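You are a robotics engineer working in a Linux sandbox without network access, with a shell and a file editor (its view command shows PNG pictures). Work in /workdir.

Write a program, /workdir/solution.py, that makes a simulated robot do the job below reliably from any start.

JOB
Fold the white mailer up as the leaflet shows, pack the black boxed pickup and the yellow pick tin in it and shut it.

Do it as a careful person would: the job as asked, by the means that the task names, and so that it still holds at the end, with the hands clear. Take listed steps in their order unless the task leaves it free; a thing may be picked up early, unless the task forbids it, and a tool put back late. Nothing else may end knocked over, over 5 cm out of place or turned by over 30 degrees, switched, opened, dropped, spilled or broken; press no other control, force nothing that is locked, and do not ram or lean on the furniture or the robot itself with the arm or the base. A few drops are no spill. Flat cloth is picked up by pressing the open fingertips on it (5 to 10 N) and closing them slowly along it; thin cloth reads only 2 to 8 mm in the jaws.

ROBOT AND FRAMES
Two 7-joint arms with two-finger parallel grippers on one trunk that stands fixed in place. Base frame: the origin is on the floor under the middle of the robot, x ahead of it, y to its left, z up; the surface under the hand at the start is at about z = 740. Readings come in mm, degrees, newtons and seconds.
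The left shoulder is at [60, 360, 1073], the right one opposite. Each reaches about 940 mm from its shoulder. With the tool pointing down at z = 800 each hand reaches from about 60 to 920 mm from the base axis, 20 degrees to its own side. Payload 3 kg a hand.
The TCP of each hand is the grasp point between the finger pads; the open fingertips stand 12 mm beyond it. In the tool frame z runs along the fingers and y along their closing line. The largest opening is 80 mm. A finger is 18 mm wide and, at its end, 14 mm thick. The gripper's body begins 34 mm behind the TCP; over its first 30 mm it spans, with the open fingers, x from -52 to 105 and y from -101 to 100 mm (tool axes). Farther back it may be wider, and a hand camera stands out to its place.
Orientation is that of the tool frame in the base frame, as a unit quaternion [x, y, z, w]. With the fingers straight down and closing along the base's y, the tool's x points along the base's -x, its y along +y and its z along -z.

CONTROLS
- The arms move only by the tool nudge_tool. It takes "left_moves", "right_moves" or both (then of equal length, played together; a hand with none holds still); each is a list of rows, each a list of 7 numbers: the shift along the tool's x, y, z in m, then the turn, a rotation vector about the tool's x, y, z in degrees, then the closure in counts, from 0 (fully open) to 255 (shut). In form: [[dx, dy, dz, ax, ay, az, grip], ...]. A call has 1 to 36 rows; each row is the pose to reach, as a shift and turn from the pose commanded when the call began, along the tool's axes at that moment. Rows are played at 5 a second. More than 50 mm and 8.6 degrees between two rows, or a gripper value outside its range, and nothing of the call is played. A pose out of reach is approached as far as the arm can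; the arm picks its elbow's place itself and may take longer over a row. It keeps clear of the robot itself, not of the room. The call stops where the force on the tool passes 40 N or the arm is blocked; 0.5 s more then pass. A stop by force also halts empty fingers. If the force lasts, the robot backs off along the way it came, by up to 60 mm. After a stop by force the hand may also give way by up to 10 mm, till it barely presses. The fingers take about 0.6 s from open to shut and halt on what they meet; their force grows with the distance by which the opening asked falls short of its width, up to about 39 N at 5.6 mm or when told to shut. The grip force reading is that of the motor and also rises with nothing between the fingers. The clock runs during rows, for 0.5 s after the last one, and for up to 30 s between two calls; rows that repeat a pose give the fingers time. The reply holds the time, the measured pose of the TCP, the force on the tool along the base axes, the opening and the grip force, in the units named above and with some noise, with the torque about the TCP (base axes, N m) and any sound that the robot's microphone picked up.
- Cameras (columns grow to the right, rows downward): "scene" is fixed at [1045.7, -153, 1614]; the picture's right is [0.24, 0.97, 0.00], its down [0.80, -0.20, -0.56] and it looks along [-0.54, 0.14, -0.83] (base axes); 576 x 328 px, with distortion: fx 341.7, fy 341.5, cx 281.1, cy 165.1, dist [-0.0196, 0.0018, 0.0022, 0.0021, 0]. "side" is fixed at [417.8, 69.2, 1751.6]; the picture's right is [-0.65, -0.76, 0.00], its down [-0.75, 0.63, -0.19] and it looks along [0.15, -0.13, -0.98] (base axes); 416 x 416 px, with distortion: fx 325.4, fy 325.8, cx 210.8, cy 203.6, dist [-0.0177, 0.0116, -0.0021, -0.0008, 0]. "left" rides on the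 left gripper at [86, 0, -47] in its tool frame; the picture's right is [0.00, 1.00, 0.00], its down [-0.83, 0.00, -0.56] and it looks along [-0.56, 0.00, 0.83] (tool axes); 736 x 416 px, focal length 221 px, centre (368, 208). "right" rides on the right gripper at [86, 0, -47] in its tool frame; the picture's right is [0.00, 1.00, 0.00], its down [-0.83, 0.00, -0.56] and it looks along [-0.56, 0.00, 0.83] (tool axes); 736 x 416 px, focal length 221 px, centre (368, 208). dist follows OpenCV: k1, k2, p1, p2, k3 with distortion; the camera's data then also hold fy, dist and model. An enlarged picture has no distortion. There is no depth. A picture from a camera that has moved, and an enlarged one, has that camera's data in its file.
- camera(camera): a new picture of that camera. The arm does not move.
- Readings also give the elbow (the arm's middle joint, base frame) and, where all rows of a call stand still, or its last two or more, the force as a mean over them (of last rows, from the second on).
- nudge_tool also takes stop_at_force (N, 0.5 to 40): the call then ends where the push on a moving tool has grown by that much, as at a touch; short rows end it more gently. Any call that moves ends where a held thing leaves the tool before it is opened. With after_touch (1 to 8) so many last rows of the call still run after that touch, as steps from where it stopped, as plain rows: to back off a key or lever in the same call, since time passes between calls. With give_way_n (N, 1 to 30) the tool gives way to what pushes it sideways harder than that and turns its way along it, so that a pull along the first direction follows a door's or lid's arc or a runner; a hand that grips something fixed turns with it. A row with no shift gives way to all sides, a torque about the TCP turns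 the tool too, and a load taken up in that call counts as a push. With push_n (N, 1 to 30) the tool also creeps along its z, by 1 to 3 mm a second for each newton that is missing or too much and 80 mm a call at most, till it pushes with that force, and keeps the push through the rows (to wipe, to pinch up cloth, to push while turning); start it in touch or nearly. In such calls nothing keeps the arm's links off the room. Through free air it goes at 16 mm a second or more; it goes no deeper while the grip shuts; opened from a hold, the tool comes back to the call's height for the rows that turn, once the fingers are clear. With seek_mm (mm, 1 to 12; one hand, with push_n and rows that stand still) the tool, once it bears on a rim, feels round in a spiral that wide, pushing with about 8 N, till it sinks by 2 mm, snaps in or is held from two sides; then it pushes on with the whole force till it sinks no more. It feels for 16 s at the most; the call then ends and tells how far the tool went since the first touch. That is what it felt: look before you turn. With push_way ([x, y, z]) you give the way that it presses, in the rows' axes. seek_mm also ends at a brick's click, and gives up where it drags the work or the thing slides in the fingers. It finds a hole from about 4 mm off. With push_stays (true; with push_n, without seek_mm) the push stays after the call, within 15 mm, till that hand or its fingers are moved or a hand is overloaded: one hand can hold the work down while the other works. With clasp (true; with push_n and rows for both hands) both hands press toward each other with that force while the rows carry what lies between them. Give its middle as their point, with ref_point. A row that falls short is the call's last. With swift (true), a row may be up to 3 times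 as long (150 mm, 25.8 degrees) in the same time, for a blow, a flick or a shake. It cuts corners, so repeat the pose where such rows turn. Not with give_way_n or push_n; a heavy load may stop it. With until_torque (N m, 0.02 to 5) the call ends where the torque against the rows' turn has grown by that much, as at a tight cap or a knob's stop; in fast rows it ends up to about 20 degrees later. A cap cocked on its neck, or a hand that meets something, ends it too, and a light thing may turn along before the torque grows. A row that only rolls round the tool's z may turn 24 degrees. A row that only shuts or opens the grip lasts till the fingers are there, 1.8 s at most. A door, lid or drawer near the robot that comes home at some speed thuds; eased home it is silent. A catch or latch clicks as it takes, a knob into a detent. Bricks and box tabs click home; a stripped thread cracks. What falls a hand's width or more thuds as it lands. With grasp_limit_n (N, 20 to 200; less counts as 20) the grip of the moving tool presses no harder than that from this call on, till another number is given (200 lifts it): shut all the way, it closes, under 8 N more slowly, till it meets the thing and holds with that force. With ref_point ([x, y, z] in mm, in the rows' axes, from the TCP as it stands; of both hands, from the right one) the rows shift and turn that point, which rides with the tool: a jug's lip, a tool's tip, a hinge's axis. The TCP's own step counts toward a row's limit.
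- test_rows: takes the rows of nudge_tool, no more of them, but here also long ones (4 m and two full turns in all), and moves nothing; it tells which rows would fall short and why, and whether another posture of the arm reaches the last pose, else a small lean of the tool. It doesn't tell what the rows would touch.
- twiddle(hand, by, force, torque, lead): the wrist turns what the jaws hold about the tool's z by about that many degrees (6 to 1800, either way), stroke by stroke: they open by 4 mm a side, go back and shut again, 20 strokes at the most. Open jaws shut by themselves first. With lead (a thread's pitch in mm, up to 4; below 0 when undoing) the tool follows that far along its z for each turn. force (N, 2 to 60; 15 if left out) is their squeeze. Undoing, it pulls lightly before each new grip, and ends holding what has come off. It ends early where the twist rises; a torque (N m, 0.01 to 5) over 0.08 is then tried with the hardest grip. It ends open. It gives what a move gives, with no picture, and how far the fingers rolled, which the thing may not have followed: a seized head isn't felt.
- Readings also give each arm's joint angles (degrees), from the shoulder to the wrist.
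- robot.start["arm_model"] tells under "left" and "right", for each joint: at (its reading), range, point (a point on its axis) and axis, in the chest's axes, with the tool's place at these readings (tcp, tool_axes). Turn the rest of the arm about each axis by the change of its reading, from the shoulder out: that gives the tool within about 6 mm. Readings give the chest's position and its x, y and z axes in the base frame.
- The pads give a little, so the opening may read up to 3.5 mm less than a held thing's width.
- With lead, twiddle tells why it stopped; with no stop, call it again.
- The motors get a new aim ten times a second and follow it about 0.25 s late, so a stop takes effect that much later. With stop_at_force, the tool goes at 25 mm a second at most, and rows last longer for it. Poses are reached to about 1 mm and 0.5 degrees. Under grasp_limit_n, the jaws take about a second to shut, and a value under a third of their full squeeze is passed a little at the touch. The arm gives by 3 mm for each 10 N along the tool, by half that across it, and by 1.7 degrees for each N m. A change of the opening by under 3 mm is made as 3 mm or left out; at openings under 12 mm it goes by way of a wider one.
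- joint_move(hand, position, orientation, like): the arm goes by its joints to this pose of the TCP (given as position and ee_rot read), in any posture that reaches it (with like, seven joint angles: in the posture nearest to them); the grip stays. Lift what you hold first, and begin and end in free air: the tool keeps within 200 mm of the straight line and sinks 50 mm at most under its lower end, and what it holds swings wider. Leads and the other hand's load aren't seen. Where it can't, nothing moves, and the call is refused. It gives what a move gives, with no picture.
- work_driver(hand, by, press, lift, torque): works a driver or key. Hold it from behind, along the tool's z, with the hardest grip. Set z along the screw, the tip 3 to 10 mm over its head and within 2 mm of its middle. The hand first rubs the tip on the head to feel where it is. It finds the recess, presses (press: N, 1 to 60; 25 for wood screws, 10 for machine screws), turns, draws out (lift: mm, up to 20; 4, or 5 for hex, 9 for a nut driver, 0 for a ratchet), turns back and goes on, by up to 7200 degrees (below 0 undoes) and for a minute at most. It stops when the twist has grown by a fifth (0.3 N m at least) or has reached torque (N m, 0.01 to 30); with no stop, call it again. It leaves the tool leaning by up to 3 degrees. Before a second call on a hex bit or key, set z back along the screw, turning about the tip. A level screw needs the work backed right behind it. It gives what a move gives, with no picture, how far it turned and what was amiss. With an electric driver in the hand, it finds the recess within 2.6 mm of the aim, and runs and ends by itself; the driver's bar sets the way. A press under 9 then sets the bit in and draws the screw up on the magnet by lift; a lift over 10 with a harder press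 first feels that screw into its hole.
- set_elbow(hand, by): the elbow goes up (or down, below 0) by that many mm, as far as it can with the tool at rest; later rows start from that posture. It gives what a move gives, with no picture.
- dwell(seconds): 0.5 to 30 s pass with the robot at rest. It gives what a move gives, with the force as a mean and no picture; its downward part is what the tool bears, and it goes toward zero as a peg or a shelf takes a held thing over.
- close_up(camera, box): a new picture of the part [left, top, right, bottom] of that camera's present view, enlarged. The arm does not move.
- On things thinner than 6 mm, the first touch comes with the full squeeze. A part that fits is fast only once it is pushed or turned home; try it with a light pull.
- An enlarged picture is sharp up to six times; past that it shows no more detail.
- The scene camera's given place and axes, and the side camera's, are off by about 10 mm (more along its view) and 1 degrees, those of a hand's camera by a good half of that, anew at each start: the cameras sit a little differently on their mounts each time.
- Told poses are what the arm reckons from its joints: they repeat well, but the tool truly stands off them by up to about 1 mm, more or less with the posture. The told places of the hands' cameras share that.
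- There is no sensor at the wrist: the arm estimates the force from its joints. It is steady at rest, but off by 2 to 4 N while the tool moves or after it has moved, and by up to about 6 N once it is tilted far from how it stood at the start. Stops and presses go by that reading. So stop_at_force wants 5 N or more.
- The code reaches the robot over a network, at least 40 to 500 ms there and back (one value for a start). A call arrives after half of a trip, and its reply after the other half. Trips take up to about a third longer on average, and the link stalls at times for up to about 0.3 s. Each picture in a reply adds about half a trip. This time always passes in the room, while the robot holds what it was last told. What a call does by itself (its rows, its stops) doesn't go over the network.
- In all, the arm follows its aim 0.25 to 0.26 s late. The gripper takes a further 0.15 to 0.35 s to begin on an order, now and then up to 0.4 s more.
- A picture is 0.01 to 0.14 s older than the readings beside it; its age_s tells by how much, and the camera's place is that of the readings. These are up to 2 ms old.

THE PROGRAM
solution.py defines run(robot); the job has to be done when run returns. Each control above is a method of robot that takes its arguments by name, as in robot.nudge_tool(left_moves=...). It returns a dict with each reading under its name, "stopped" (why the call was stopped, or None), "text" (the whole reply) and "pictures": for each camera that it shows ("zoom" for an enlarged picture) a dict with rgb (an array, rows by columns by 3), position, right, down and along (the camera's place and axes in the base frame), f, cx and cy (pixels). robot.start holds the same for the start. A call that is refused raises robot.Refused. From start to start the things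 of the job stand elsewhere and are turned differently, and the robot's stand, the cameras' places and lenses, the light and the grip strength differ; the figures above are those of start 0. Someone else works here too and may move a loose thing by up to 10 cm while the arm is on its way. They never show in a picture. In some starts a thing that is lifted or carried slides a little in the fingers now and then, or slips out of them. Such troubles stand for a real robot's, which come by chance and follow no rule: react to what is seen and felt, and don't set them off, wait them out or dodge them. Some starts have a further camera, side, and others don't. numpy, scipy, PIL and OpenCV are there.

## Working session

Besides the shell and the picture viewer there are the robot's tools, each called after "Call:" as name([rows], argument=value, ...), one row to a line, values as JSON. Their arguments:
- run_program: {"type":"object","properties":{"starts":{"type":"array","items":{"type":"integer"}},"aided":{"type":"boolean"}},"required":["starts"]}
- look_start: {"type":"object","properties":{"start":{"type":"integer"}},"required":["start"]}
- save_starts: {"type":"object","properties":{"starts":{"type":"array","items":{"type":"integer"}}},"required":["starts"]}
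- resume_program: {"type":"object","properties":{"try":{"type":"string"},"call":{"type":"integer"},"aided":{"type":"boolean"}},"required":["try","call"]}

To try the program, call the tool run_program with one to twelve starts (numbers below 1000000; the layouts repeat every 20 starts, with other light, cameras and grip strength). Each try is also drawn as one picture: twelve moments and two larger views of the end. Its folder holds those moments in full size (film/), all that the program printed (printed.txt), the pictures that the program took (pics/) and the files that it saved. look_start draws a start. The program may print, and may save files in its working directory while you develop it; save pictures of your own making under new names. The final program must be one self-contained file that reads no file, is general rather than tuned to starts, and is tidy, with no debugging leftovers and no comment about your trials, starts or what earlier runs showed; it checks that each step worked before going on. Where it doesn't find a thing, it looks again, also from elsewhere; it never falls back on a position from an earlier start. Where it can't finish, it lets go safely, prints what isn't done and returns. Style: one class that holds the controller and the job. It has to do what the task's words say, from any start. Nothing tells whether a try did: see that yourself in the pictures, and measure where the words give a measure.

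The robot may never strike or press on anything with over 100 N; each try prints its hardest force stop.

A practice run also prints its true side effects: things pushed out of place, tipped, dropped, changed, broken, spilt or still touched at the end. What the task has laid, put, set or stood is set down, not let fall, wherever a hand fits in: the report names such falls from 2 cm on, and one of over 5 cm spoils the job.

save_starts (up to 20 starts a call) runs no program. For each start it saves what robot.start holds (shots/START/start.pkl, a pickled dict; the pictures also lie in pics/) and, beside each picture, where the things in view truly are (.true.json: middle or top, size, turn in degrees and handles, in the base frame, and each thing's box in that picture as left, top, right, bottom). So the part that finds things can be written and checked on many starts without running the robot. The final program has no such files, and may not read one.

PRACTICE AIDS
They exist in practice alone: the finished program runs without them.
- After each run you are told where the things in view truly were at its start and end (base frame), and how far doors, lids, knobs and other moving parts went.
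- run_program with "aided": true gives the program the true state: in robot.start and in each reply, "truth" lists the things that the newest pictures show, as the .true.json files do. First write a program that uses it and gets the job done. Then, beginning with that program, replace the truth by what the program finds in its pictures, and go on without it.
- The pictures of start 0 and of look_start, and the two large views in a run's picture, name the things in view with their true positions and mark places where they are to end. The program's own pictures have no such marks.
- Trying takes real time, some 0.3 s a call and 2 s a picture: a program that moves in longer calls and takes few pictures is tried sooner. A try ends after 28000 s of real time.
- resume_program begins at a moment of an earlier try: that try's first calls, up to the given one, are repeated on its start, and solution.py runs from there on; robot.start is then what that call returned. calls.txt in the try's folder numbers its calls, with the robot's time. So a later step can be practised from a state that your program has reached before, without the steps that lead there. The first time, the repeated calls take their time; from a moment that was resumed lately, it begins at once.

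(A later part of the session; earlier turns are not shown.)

```bash
cd /workdir; cat src/e_job.py
```

```text
    # ------------------------------------------------------------ holding and sliding the card

    def hold_flat(self, hand, point, x_axis, opening, force, partner):
        """Pin flat card to the table with both fingertips."""
        pose = partial(self.at, rotation=downward(x_axis), opening=opening)
        self.enter([(hand, [pose(point + (CARD + 10) * UP)])], partner=partner)
        self.touch(hand, pose(point + (CARD - 3) * UP), 6)
        self.bear_down(hand, force)

    def hold_flap(self, hand, partner):
        """Pin the flat side flap on the hand's own side."""
        self.hold_flat(hand, vec(188 * SIDE[hand], 0), vec(SIDE[hand], 0), 68, 14.5, [partner])

    def hold_front_wall(self, hand, offset, partner):
        """Pinch the standing front wall upright, `offset` from its middle, and press the box down."""
        side, lean_out = SIDE[hand], -54 - 40 * cos(self.angles["front wall"])

        def pose(v, w, opening):
            return self.at(vec(offset * side, v, w), downward(vec(side, 0)), opening)

        self.enter([(hand, [pose(lean_out, 75, 36), pose(lean_out, 36, 36)])], partner=[partner])
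        self.pinching.add(hand)
        self.go(hand, [pose(lean_out, 36, 36)] + [pose(-55, 36, 36)] * 2, step=10)
        self.go(hand, [pose(-55, 36, 0)] * 6)
        if self.reading[hand + "_width"] > 6:
            raise RuntimeError("the fingers caught more than the front wall")
        self.bear_down(hand, 10)
        self.angles["front wall"] = 89

    def slide_way(self, goal, bend=1):
        """(origin, axes) of the blank on its way to lie square at goal, short of the leaflet."""
        card, way = card_points(self.angles, np.zeros(3), np.eye(3)), []
        for share in np.linspace(0, 1, 7):
            axes = turn(UP, self.yaw + (-90 - self.yaw) * share)
            origin = self.origin + (goal - self.origin) * [share, share ** bend, 0]
            if share:
                origin[0] = min(origin[0], self.far - 6 - (card @ axes[0]).max())
            way.append((origin, axes))
        return way

    def plan_slide(self, x):
        """The goal at this x, and the bend of the way there, that keep clearest of the items."""
        rim, items = card_points(self.angles, np.zeros(3), np.eye(3))[:len(RIM):2, :2], self.item_points()

        def merit(plan):
            goal, bend = plan
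            gaps = [np.linalg.norm(((items - origin) @ axes)[:, None, :2] - rim, axis=2).min(initial=99)
                    for origin, axes in self.slide_way(goal, bend)[1:]]
            return (min(min(gaps) + 30, gaps[-1], 60) - abs(bend - 1)
                    - 0.1 * abs(goal[1] + 20) - 0.02 * abs(goal[1] - self.origin[1]))

        return max(((vec(x, y, TABLE), bend) for y in range(-200, 121, 10) for bend in (1, 0.5, 2)), key=merit)

    def slide(self, goal, bend):
        """Slide the blank with a hand on each side flap."""
        way, paths = self.slide_way(goal, bend), {}
        for hand in HANDS:
            spot = vec(182 * SIDE[hand], 0, CARD) + TIP
            ways = [(hand, [(origin + axes @ spot + 8 * UP * (i == 0), axes @ downward(x_axis), 0)
                            for i, (origin, axes) in enumerate(way)])
                    for x_axis in (vec(SIDE[hand], 0), vec(0, 1), vec(0, -1))]
            path = ways[self.enter(ways)][1]
            self.touch(hand, (path[0][0] - 11 * UP, *path[0][1:]), 6)
            error = (self.pose(hand)[0][2] - path[1][0][2]) * UP
            paths[hand] = [(position + error, rotation, 0) for position, rotation, _ in path[1:] + path[-1:]]
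        self.move(paths, step=6, turn_step=3, push_n=8)
        self.origin, self.yaw = way[-1][0], -90
        self.move({hand: [(p + 14 * UP, r, 0)] * 3 for hand, (p, r, _) in self.sent.items()}, step=5)

    def bring_to(self, x, tolerance):
        goal, bend = self.plan_slide(x)
        self.achieve("the blank is not in a place to work on it", partial(self.slide, goal, bend), self.look,
                     lambda slack: (abs(self.origin[0] - x) < tolerance * (1 + 2 * slack)
                                    and abs(self.origin[1] - goal[1]) < 12 + 15 * slack
                                    and abs(self.yaw + 90) < 4 + 4 * slack), tries=5)

    # ------------------------------------------------------------ folding

    def curl(self, name, behind, angle, press):
        """Raise the edge of a flat end flap, so that a finger can get behind it later.

        One finger presses just behind the crease, the other closes on the flap's
        edge, and the hand tips over by `angle`.
        """
        _, crease, out, outline = PANELS[name]
        length = (np.array(outline) @ out[:2]).max() - crease
        snug = length * cos(self.angles[name]) + behind - 13
        wide, tight = snug + 10, snug - 3.8
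        dip = -np.degrees(2.3 / snug)
        level = dip + 1.7 * press * snug / 2000

        def tipped(way, point, tip, width, opening=None):
            return self.at(point + FINGER * sin(max(0, -tip)) * UP,
                           lean(-out, tip) @ downward(way * cross(UP, out)), opening or width,
                           TIP - vec(0, way * (width / 2 + FINGER)))

        heel = (crease - behind - 5.5) * out + CARD * UP
        options = [(hand, way) for way in (1, -1) for hand in HANDS]
        hand, way = options[self.enter([(h, [tipped(w, heel + 8 * UP, 0, wide), tipped(w, heel, angle, wide)])
                                        for h, w in options])]
        pose, go = partial(tipped, way), partial(self.go, hand)
        go([pose(heel + 8 * UP, 0, wide)] * 2)
        unloaded = self.lift_force(hand)
        self.touch(hand, pose(heel - 2 * UP, 0, wide), 5)
        heel[2] = self.where(hand, TIP - vec(0, way * (wide / 2 + FINGER)))[2]
        go([pose(heel - UP, 0.8 * dip, wide)] * 2 + [pose(heel - UP, 0.8 * dip, wide, snug)] * 5, step=2)
        heel += 5 * out
        go([pose(heel - 5 * UP, level, snug)] * 3, step=1.5)
        depth = 5 * np.clip(press / max(self.lift_force(hand) - unloaded, 1), 0.8, 2.2) * UP
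        go([pose(heel - depth, level, snug)] * 2 + [pose(heel - depth, level, snug, tight)] * 5, step=1.5)
        heel += 1.9 * out
        ease = 4
        if self.reading[hand + "_grip_force"] >= 7:
            go([pose(heel - depth, 2, tight)], turn_step=1.3)
            go([pose(heel - depth, angle, tight)] * 2, turn_step=2.5)
            self.wait(5)
            ease = 0.45 * angle
            self.angles[name] = 14 + 0.4 * self.angles[name]
        go([pose(heel - 3 * UP, ease, tight)], step=2.5, turn_step=3)
        go([pose(heel + 3 * UP, ease, tight)] + [pose(heel + 3 * UP, ease, tight, tight + 10)] * 4
           + [pose(heel + 22 * UP, ease, tight, tight + 10)], step=4, turn_step=3)
        self.park(hand)

    def curl_end(self, name, behind, first, again):
        """Curl a flap until it stays up; first and again are (angle, press) for flat and for bent card."""
        self.achieve(f"the {name} does not rise from the table",
                     lambda: self.curl(name, behind, *(first if self.angles[name] < 8 else again)),
                     partial(self.look, name), lambda slack: self.angles[name] > 16.5 - 4.5 * slack, tries=9)

    def tuck_edge(self, hinge, angle, load):
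        """The tuck flap's edge and slope when a push on that edge has swung a hinge to this angle.

        The creases in between give as springs under the push and under the card's weight.
        """
        chain = ["front wall", "back wall", "lid", "tuck flap"]
        stiffness, lengths = np.array([11.8, 11.8, 10.8, 10]), np.array([108, 59, 104, 53])
        weights, yields_at = np.array([0.2, 0.066, 0.1, 0.032]), 14.4
        rest, k = np.array([0] + [self.angles[name] for name in chain[1:]], float), chain.index(hinge)
        bends, strain = rest.copy(), angle - rest[k]
        bends[k] = angle
        for _ in range(12):
            slopes = np.cumsum(bends)
            joints = np.r_[0, np.cumsum(lengths * np.exp(1j * np.radians(slopes)))]
            middles = (joints[1:] + joints[:-1]).real / 2
            sag = np.array([weights[i:] @ (middles[i:] - joints[i].real) for i in range(4)]) * np.clip(strain, 0, 1)
            levers = (np.conj(joints[-1] - joints[:-1]) * np.exp(1j * np.radians(max(165, slopes[-1] + 75)))).imag
            moments = levers / levers[k] * (stiffness[k] * min(strain, yields_at) * load + sag[k]) - sag
            bends[k + 1:] = (bends + rest + np.clip(moments / stiffness, -9, 14))[k + 1:] / 2
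        return vec(0, joints[-1].real - 54, joints[-1].imag + CARD / 2), slopes[-1]

    def swing_pose(self, hinge, u, angle, load=1, out=0):
        """Shut fingers behind the tuck flap's edge, which swings the blank about the front or back crease."""
        back = hinge == "back wall"
        rotation = downward(vec(0, -1))
        overlap = self.tuck_edge(hinge, self.angles[hinge] * back, 1)[0][2] - 1.8
        edge, slope = self.tuck_edge(hinge, angle, load)
        overlap = interp(slope, [70, 100], [min(overlap, 25), 22])
        push = interp(edge[2], [25, 80, 130], [2.5, 0.5, -0.5] if back else [2.5, 2, 2])
        point = edge + vec(u, out - push) - overlap * (UP if slope < 90 else vec(0, cos(slope), sin(slope)))
        return self.at(point, rotation, 0, leading_corner(rotation, vec(0, -1)))

    def swing(self, hand, pose, start, end, **options):
        """Follow a swing, slowly while the card leaves the table."""
        angles = [start]
        while angles[-1] != end:
            step = interp(angles[-1], [0, 15, 25], [0.35, 0.8, 2.5])
            angles.append(np.clip(end, angles[-1] - step, angles[-1] + step))
        self.go(hand, [pose(angle, **options) for angle in angles[1:] + [end] * 2])

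    def crease_front_wall(self):
        """Start the front wall's fold: pin the wall and swing the rest of the blank up."""
        pose = partial(self.swing_pose, "front wall", 30)
        way = [pose(0, out=8)] + [pose(angle) for angle in (15, 30, 45)]
        self.hold_flat("left", vec(-35, -72), vec(0, -1), 50, 13, [way])
        self.enter([("right", way)])
        self.go("right", [pose(0)] * 3, step=2)
        self.swing("right", pose, 0, 48)
        self.wait(6)
        self.swing("right", pose, 48, 16, load=0, out=4)
        self.go("right", [pose(14, load=0, out=20)], step=8)
        self.angles["front wall"] = 20
        self.park("right")

    def fold_back_wall(self):
        """Swing the back wall over by the tuck flap, then press it far past upright by the lid's root."""
        pose, start = partial(self.swing_pose, "back wall", -30), self.angles["back wall"]
        rotation, set_in = downward(vec(0, -1)), self.angles["lid"]

        def on_lid(wall, distance, lid):
            frame, shift = panel_frames({"back wall": wall, "lid": lid + set_in})["lid"]
            return self.at(frame @ vec(-30, 113 + distance) + shift, rotation, 0, leading_corner(rotation, vec(0, -1)))

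        way = [pose(start, out=8)] + [pose(angle) for angle in np.linspace(start, 140, 5)[1:]]
        self.hold_flap("left", way)
        self.enter([("right", way)])
        self.go("right", [pose(start)] * 3, step=2)
        self.swing("right", pose, start, 138)
        self.go("right", [on_lid(135, 104, 13), on_lid(133, 70, 11), on_lid(135, 13, 5)], step=8)
        self.go("right", [on_lid(142, 13, 6.8)] * 2 + [on_lid(146.5, 13, 7.9)] * 2, step=2)
        self.wait(12)
        self.go("right", [on_lid(135, 13, 5), on_lid(133, 70, 11), on_lid(130, 104, 13)], step=8)
        self.swing("right", pose, 130, 75, load=0, out=3)
        self.angles.update({"back wall": 86, "lid": max(set_in, 4)})
        self.park("right", vec(0, 10, 30))

    def front_wall_pose(self, angle, out=0):
        """Shut fingers against the outside of the front wall."""
        overlap = interp(angle, [12, 30, 70, 110, 165], [11, 12, 9, 11, 12])
        tilt = interp(angle, [12, 25, 45, 90, 130], [0, 12, 15, 5, 18])
        frame, shift = panel_frames({"front wall": angle})["front wall"]
        along, rotation = -frame[:, 1], lean(vec(0, -1), tilt) @ downward(vec(1, 0))
        rise, share = -rotation[:, 2], interp(angle, [15, 60], [0, 1])
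        point = frame @ vec(-62, -112.5) + shift - overlap * (rise if angle < 90 - tilt else along)
        point += (out - 2) * unit((1 - share) * along - share * frame[:, 2])
        point += rise * max(0, 2.2 + 2 * FINGER * sin(tilt) - point[2])
        return self.at(point, rotation, 0, leading_corner(downward(vec(1, 0)), vec(0, 1)))

    def fold_front_wall(self):
        pose, start = self.front_wall_pose, self.angles["front wall"]
        way = [pose(start, 7), pose(max(start, 90)), pose(140)]
        self.hold_flap("left", way)
        self.enter([("right", way)])
        self.go("right", [pose(start)] * 2, step=2)
        angles = np.r_[span(start, max(start, 48), 4)[1:], span(max(start, 48), 152, 8), 152, 152]
        self.go("right", [pose(angle) for angle in angles])
        self.wait(12)
        self.go("right", [pose(angle) for angle in span(152, 72, 8)])
        self.angles["front wall"] = 87
        self.park("right", vec(0, -10))

    def ear_pose(self, hand, wall, angle, out=0):
        """The inner of the open fingers against the outside of an ear."""
        side, name, stands = SIDE[hand], f"{hand} {wall} ear", self.angles[f"{wall} wall"]
        if wall == "back":
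            frame, shift = panel_frames({"back wall": interp(angle, [0, 30], [stands, 85]), name: angle})[name]
            opening, heading = interp(angle, [0, 40], [80, 50]), interp(angle, [5, 85], [0, 90])
            x_axis = vec(side * cos(heading), -sin(heading))
            rotation = lean(x_axis, interp(angle, [0, 25, 70, 130], [25, 22, 15, 22])) @ downward(x_axis)
            contact = vec(0, np.sign(rotation[:, 1] @ vec(side, 1)) * (opening + FINGER) / 2)
            out += np.abs(frame[:, 2] @ rotation) @ vec(HALF_FINGER, FINGER / 2)
            spot = vec(interp(angle, [0, 10, 85, 145], [128, 128, 119, 123]), interp(angle, [0, 25], [82, 85]))
        else:
            frame, shift = panel_frames({"front wall": stands, name: angle})[name]
            opening, rotation = interp(angle, [40, 120], [20, 44]), downward(vec(0, -1))
            contact = vec(HALF_FINGER * (1 if angle > 90 else -1), -side * rotation[0, 1] * (opening / 2 + FINGER))
            out -= FINGER * sin(min(angle, 0))
            spot = vec(interp(angle, [10, 80, 90, 145], [125, 127, 129, 135]) - 2 * HALF_FINGER * (angle > 90), -82)
        return self.at(frame @ (spot * [side, 1, 0]) + shift - out * frame[:, 2], rotation, opening, TIP + contact)

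    def fold_ear(self, hand, wall):
        name, pose = f"{hand} {wall} ear", partial(self.ear_pose, hand, wall)
        start = self.angles[name] if self.angles[name] > 15 else min(0, self.angles[name])

        def way():
            return [pose(start, 10)] + [pose(angle) for angle in np.linspace(start, 145, 4)[1:]]

        if wall == "back":
            self.hold_flap(OTHER[hand], way())
< truncated lines 259-264 >
...ose(angle, 2) for angle in span(145, 75, 11)])
        self.angles[name] = 86
        self.park(hand, vec(12 * SIDE[hand], -25 * (wall == "back")))

    def roll_pose(self, hand, angle, out=0):
        """The inner finger on the end of a side flap that rolls up and over; 255 is the finished wall."""
        side, rotation = SIDE[hand], downward(vec(0, -1))
        first, *rest = [self.angles[name] for name in side_wall(hand)]

        def edge_at(a):
            strained = rest + np.array([8, 7]) * np.clip((a - first) / 14, 0, 1)
            slopes = np.cumsum([min(a, 90), *(strained + (90 - strained) * max(a - 90, 0) / 165)])
            return vec(88 + [59.3, 7, 56.4] @ cos(slopes), -3, CARD / 2 + [59.3, 7, 56.4] @ sin(slopes)), slopes[-1]

        edge, slope = edge_at(angle)
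        overlap = interp(slope, [60, 100, 180, 250], [min(edge_at(first)[0][2] - 1.8, 24), 20, 24, 14])
        point = edge - overlap * (UP if slope < 90 else vec(cos(slope), 0, sin(slope)))
        point += vec(sin(slope), 0, -cos(slope)) * (interp(slope, [60, 90], [0, CARD / 2]) + out * (slope >= 90))
        point[0] += (out - interp(edge[2], [45, 80], [2.3, 0])) * (slope < 90)
        point[0] += FINGER / 2 * interp(slope, [170, 190], [1, -1])
        opening = interp(slope, [47, 147], [12, 80])
        contact = TIP + vec(0, -side * rotation[0, 1] * (opening + FINGER) / 2)
        return self.at(point * [side, 1, 1], rotation, opening, contact), slope

    def over_wall(self, hand, u, w, opening, v=-3):
        return self.at(vec(u * SIDE[hand], v, w), downward(vec(0, -1)), opening)

    def roll_wall(self, hand):
        """Roll a side flap up over the ears and down inside, and latch its tabs."""
        first, over = self.angles[f"{hand} outer wall"], partial(self.over_wall, hand)
        away = vec(60 * SIDE[hand], 0)
        if self.wall_stands(hand):
            way = [over(84, 75, 30), over(84, 23, 30)]
            self.hold_front_wall(OTHER[hand], 68, way)
            self.enter([(hand, way)], away)
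            self.go(hand, [over(84, 23, 30), over(84, 23, 20)], step=8)
        else:
            angles = np.r_[span(first, first + 14, 1)[1:], span(first + 14, 255, 3)[1:]]
            stroke = [pose for pose, slope in (self.roll_pose(hand, angle) for angle in angles) if slope < 229]
            start, slope = self.roll_pose(hand, first)
            way = [self.roll_pose(hand, first, 8 if slope < 90 else 14)[0], *stroke[25::20], over(85, 23, 20)]
            self.hold_front_wall(OTHER[hand], 68, way)
            if slope < 60:
                # On its way the hand's body presses the lid forward, which stands the back wall upright.
                self.enter([(hand, [over(178, 75, 12, 125)] + way)], away)
                self.go(hand, [over(178, 75, 12, v) for v in (72, 72, 95)], step=6)
                self.go(hand, [over(245, 75, 12, 95), over(245, 75, 12), way[0]])
            else:
                self.enter([(hand, way)], vec(0, 0, 25))
            self.tabs[hand] = 0
            self.go(hand, [start] * 3, step=2)
            self.go(hand, stroke + stroke[-1:])
            middle = abs(self.where(hand)[0])
            self.go(hand, [over(interp(opening, [40, 80], [85, middle]), w, opening)
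                           for opening, w in [(70, 32), (56, 27), (44, 24), (32, 23)] + [(20, 23)] * 3])
        self.latch_wall(hand)
        self.angles.update(dict.fromkeys(side_wall(hand), 90))
        self.park(hand)

    def latch_wall(self, hand):
        """With the jaws astride the wall, pinch the tabs over their slots and press them home with the palm."""
        over, middle = partial(self.over_wall, hand), 85
        self.clicks = self.tabs[hand]

        def work(*stages):
            top = self.where(hand)[2]
            rows = [over(middle, top - force / 2.5, opening) for opening, force, count in stages for _ in range(count)]
            self.go(hand, rows, step=1.5, tolerant=True)
            self.tabs[hand] = self.clicks
            return self.clicks >= 2

        work((8.5, 4, 6))
        middle = np.clip(abs(self.where(hand)[0]), 81, 89)
        work((8.5, 3, 1), (21, 3, 4), (21, 22, 1))
        for force in (22, 25, 28, 31):
            if (work((21, force, 3)) or work((21, 9, 2), (8.5, 9, 6)) or work((8.5, force, 3))
                    or work((8.5, 7, 2), (22, 7, 4))):
                break
        work((self.sent[hand][2], 7, 2), (22, 7, 4))
        work((22, 25, 3))
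        self.go(hand, [over(middle, 20, 22), over(middle, 80, 22)], step=10)

    def wall_stands(self, hand):
        angles = [self.angles[name] for name in side_wall(hand)]
        return angles[0] > 80 and sum(angles) > 255

    def wing_pose(self, hand, angle, out=0):
        """Shut fingers, reaching in from the side, against the outside of a lid wing."""
        side, name = SIDE[hand], f"{hand} lid wing"
        rotation = lean(vec(side, 0), 70) @ downward(vec(side, 0))
        lid = self.angles["lid"] + interp(angle, [0, 15, 60, 120], [0, 7, 4, -5])
        frame, shift = panel_frames({"back wall": 89, "lid": lid, name: angle})[name]
        out += np.abs(frame[:, 2] @ rotation) @ vec(HALF_FINGER, FINGER)
        spot = vec(side * interp(angle, [60, 140], [115.4, 121.4]), 168)
        return self.at(frame @ spot + shift - out * frame[:, 2], rotation, 0)

    def fold_wing(self, hand):
        name, pose, away = f"{hand} lid wing", partial(self.wing_pose, hand), vec(40 * SIDE[hand], 0)
        start = self.angles[name] if self.angles[name] > 15 else 0
        way = [pose(start, 10)] + [pose(angle) for angle in np.linspace(start, 142, 4)[1:]]
        self.hold_front_wall(OTHER[hand], 30, way)
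        self.enter([(hand, way)], away)
        self.go(hand, [pose(angle) for angle in [*span(start, 142, 5), 142]], step=5)
        self.wait(8)
        self.go(hand, [pose(angle, 2) for angle in span(142, 70, 11)])
        self.angles[name] = 85
        self.park(hand, away)

    # ------------------------------------------------------------ packing and shutting

    def grasp_ways(self, name, place):
        """For each way to grip an item: poses over it, on it, lifted, over its place and in the box."""
        (position, yaw), (_, width, height) = self.items[name], ITEM_SIZE[name]
        rotation, shift = lean(vec(0, -1), 8) @ downward(vec(0, -1)), vec(0, -8 * (name == PICKUP))
        ways = []
        for heading in ([yaw - 90, yaw + 90] if name == PICKUP else [-90, -135, -45, -180, 0]):
            axes = turn(UP, heading)
            ways.append([(position + axes @ (shift + w * UP - rotation @ TIP), axes @ rotation, opening)
                         for w, opening in ((70, width + 26), (height - 9, width + 26), (90, 0))]
                        + [self.at(place + shift + w * UP, rotation, 0) for w in (85, 21.5)])
        return ways

    def pack(self, name, place):
        """Take an item by its upper half and lower it into the box as far as the hand fits."""
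        if name not in self.items:
            raise RuntimeError(f"the {name} is not to be seen")
        hand = "left" if self.items[name][0][1] > self.origin[1] else "right"
        ways = self.grasp_ways(name, place)
        hover = ways[self.enter([(hand, way) for way in ways])][0]
        self.locate_items([self.view(hand)], [name])
        ways = self.grasp_ways(name, place) if name in self.items else []
        ways = [way for way in ways if len(fractions(hover, way[0], 25, 20)) == 1]
        if not ways:
            raise RuntimeError(f"the {name} has moved")
        hover, grasp, lifted, above, inside = ways[0]
        self.go(hand, [hover, grasp, grasp], step=10)
        self.go(hand, [(*grasp[:2], 0)] * 8, grasp_limit_n=20)
        self.items.pop(name)
        self.carrying.add(hand)
        front, beside = (above[0] + self.axes @ vec(u, -55, 5) for u in (0, 240 * SIDE[hand] - place[0]))
        for poses in ([], [lifted], [(beside, *above[1:])], [(front, *above[1:]), above]):
            self.go(hand, poses or [self.sent[hand]], step=25)
            if not -5 < self.reading[hand + "_width"] - ITEM_SIZE[name][1] < 4:
                raise RuntimeError(f"the {name} is not held well")
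        self.go(hand, [inside], step=4, stop_at_force=9)
        self.release(hand)
        self.go(hand, [(position, above[1], self.sent[hand][2]) for position in (above[0], front)], step=15)
        self.park(hand)

    def check_packing(self):
        self.look()
        self.look_inside()
        if len(self.packed) < len(ITEM_SIZE):
            self.find_items()

    def shut_pose(self, way, point, tilt, opening, finger):
        """The front (finger 1) or the rear (-1) fingertip on a point, with the hand leaning toward the robot."""
        rotation = downward(vec(way, 0))
        contact = TIP + vec(0, -finger * rotation[1, 1] * opening / 2)
        return self.at(point, lean(vec(0, -1), tilt) @ rotation, opening, contact)

    def lid_spots(self, lid, tuck, distance):
        """The points on the outside of the lid and of the tuck flap at a distance from their crease."""
        frames = panel_frames({"back wall": 90, "lid": lid, "tuck flap": tuck})
        return [frames[name][0] @ vec(0, v) + frames[name][1]
                for name, v in (("lid", 217 - distance), ("tuck flap", 217 + distance))]

    def shut(self):
        """Fold the tuck flap, hold it to the lid in a wedge, and swing the wedge in behind the front wall."""
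        lid, tuck = self.angles["lid"] + self.angles["back wall"] - 90, self.angles["tuck flap"]
        pinched = min(lid + 16, 56)

        def fold(way, stage, up=0):
            edge = self.lid_spots(lid + interp(stage, [0, 0.25], [0, 6]), tuck + stage * (104 - lid - tuck), 53)[1]
            return self.shut_pose(way, edge + vec(0, 7, up - interp(stage, [0.8, 1], [0, 2.5])), 0, 70, 1)

        def wedge(lid_angle, tuck_angle):
            rear, front = self.lid_spots(lid_angle, tuck_angle, 30)
            _, dv, dw = rear - front
            return rear, front, np.degrees(np.arctan2(dw, dv)), np.hypot(dv, dw)

        def close(way, stage, up=0):
            lid_angle = interp(stage, [0, 1, 2, 3, 4, 5, 6], [lid, pinched - 10, pinched - 6, pinched, 66, 69, 90])
            tuck_angle = interp(stage, [0, 1, 2, 3], [max(tuck, 55), 90, 110, 134])
            rear, front, tilt, opening = wedge(lid_angle, tuck_angle)
            if stage < 3:
                _, _, tilt, opening = wedge(pinched, 134)
                return self.shut_pose(way, front + (up + 14 * max(0, cos(lid_angle + tuck_angle - 12))) * UP,
                                      interp(stage, [0, 3], [-12, tilt]),
                                      interp(stage, [0, 1, 2, 3], [60, 52, 37, opening]), 1)
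            stages = [4, 4.5, 5, 6]
            return self.shut_pose(way, rear + up * UP, interp(stage, stages, [tilt, 24, 12, 4]),
                                  interp(stage, stages, [opening, 36, 52, 58]), -1)

        unfolded, options = tuck < 50, [(hand, way) for way in (1, -1) for hand in HANDS]
        ways = [(h, ([fold(w, 0, 8), fold(w, 1)] if unfolded else [close(w, 0, 15)]) + [close(w, s) for s in (3, 4, 6)])
                for h, w in options]
        hand, way = options[self.enter(ways, vec(0, 0, 10))]
        if unfolded:
            self.go(hand, [fold(way, stage) for stage in [*span(0, 1, 0.043), 1, 1]], step=4)
            self.wait(5)
            self.go(hand, [fold(way, stage, 5) for stage in span(1, 0.3, 0.08)] + [close(way, 0, 15)])
        for start, end, step in ((0, 3, 0.085), (3, 3.8, 0.043), (3.8, 4, 0.043), (4, 5, 0.085), (5, 6, 0.085)):
            self.go(hand, [close(way, stage) for stage in [*span(start, end, step), end]], step=4)
            if end < 6 and self.lift_force(hand) > 18:
                self.go(hand, [close(way, stage) for stage in span(end, 3, 0.07)] + [close(way, 0, 30)], step=4)
                raise RuntimeError("the lid met something")
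        self.go(hand, [close(way, 6, -3)] * 2, step=1.5)
        self.wait(8)
        self.go(hand, [close(way, 6, 10), close(way, 6, 70)], step=4)
        self.angles.update({"lid": 90, "tuck flap": 90})
        self.park(hand, vec(0, 0, 30))

    # ------------------------------------------------------------ the job

    def achieve(self, failure, work, check, done, tries=4):
        """Repeat a piece of work until the pictures show its result.

        done(slack) judges the result; slack grows from 0 to 1 as the tries run out.
        """
        for attempt in range(tries):
            if done(max(0, attempt - 1) / (tries - 1)):
                return
            try:
                work()
            except RuntimeError as error:
                print(f"Interrupted: {error}")
            self.free_hands()
            check()
        if not done(1):
            raise RuntimeError(failure)

    def fold(self, name, work, least, *hinges):
        self.achieve(f"the {name} is not folded", work, partial(self.look, name, *hinges),
                     lambda slack: self.angles[name] > least * (1 - 0.1 * slack))

    def fold_and_pack(self):
        self.survey()
        self.bring_to(max(self.far - 323, self.near + 72), 5)
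        self.curl_end("tuck flap", 12, (26, 21), (28, 17))
        for hand in HANDS:
            self.curl_end(f"{hand} inner wall", 4.5, (31, 19), (28, 17))
        self.fold("front wall", self.crease_front_wall, 13)
        self.fold("back wall", self.fold_back_wall, 78, "lid", "tuck flap")
        self.find_items()
        self.bring_to(min(max(465, self.near + 60), self.far - 175), 12)
        self.fold("front wall", self.fold_front_wall, 80)
        for hand in ("right", "left"):
            for wall in ("back", "front"):
                self.fold(f"{hand} {wall} ear", partial(self.fold_ear, hand, wall), 75)
        for hand in HANDS:
            self.achieve(f"the {hand} side wall is not latched", partial(self.roll_wall, hand),
                         partial(self.look, *side_wall(hand)),
                         lambda slack: self.wall_stands(hand) and (self.tabs[hand] >= 2 or slack == 1))
        self.find_items()
        for name, place in ((TIN, vec(24, -3)), (PICKUP, vec(-28, 3))):
            self.achieve(f"the {name} is not in the box", partial(self.pack, name, place), self.check_packing,
                         lambda slack: name in self.packed, tries=6)
        for hand in HANDS:
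            self.fold(f"{hand} lid wing", partial(self.fold_wing, hand), 78)
        self.achieve("the lid is not shut", self.shut, partial(self.look, "lid", "tuck flap"),
                     lambda slack: self.angles["lid"] > 84)

    def run(self):
        try:
            self.fold_and_pack()
        except RuntimeError as error:
            print(f"Not done: {error}.")
            try:
                self.free_hands()
            except RuntimeError as further:
                print(f"The hands are not clear: {further}.")


def run(robot):
    MailerPacker(robot).run()
```

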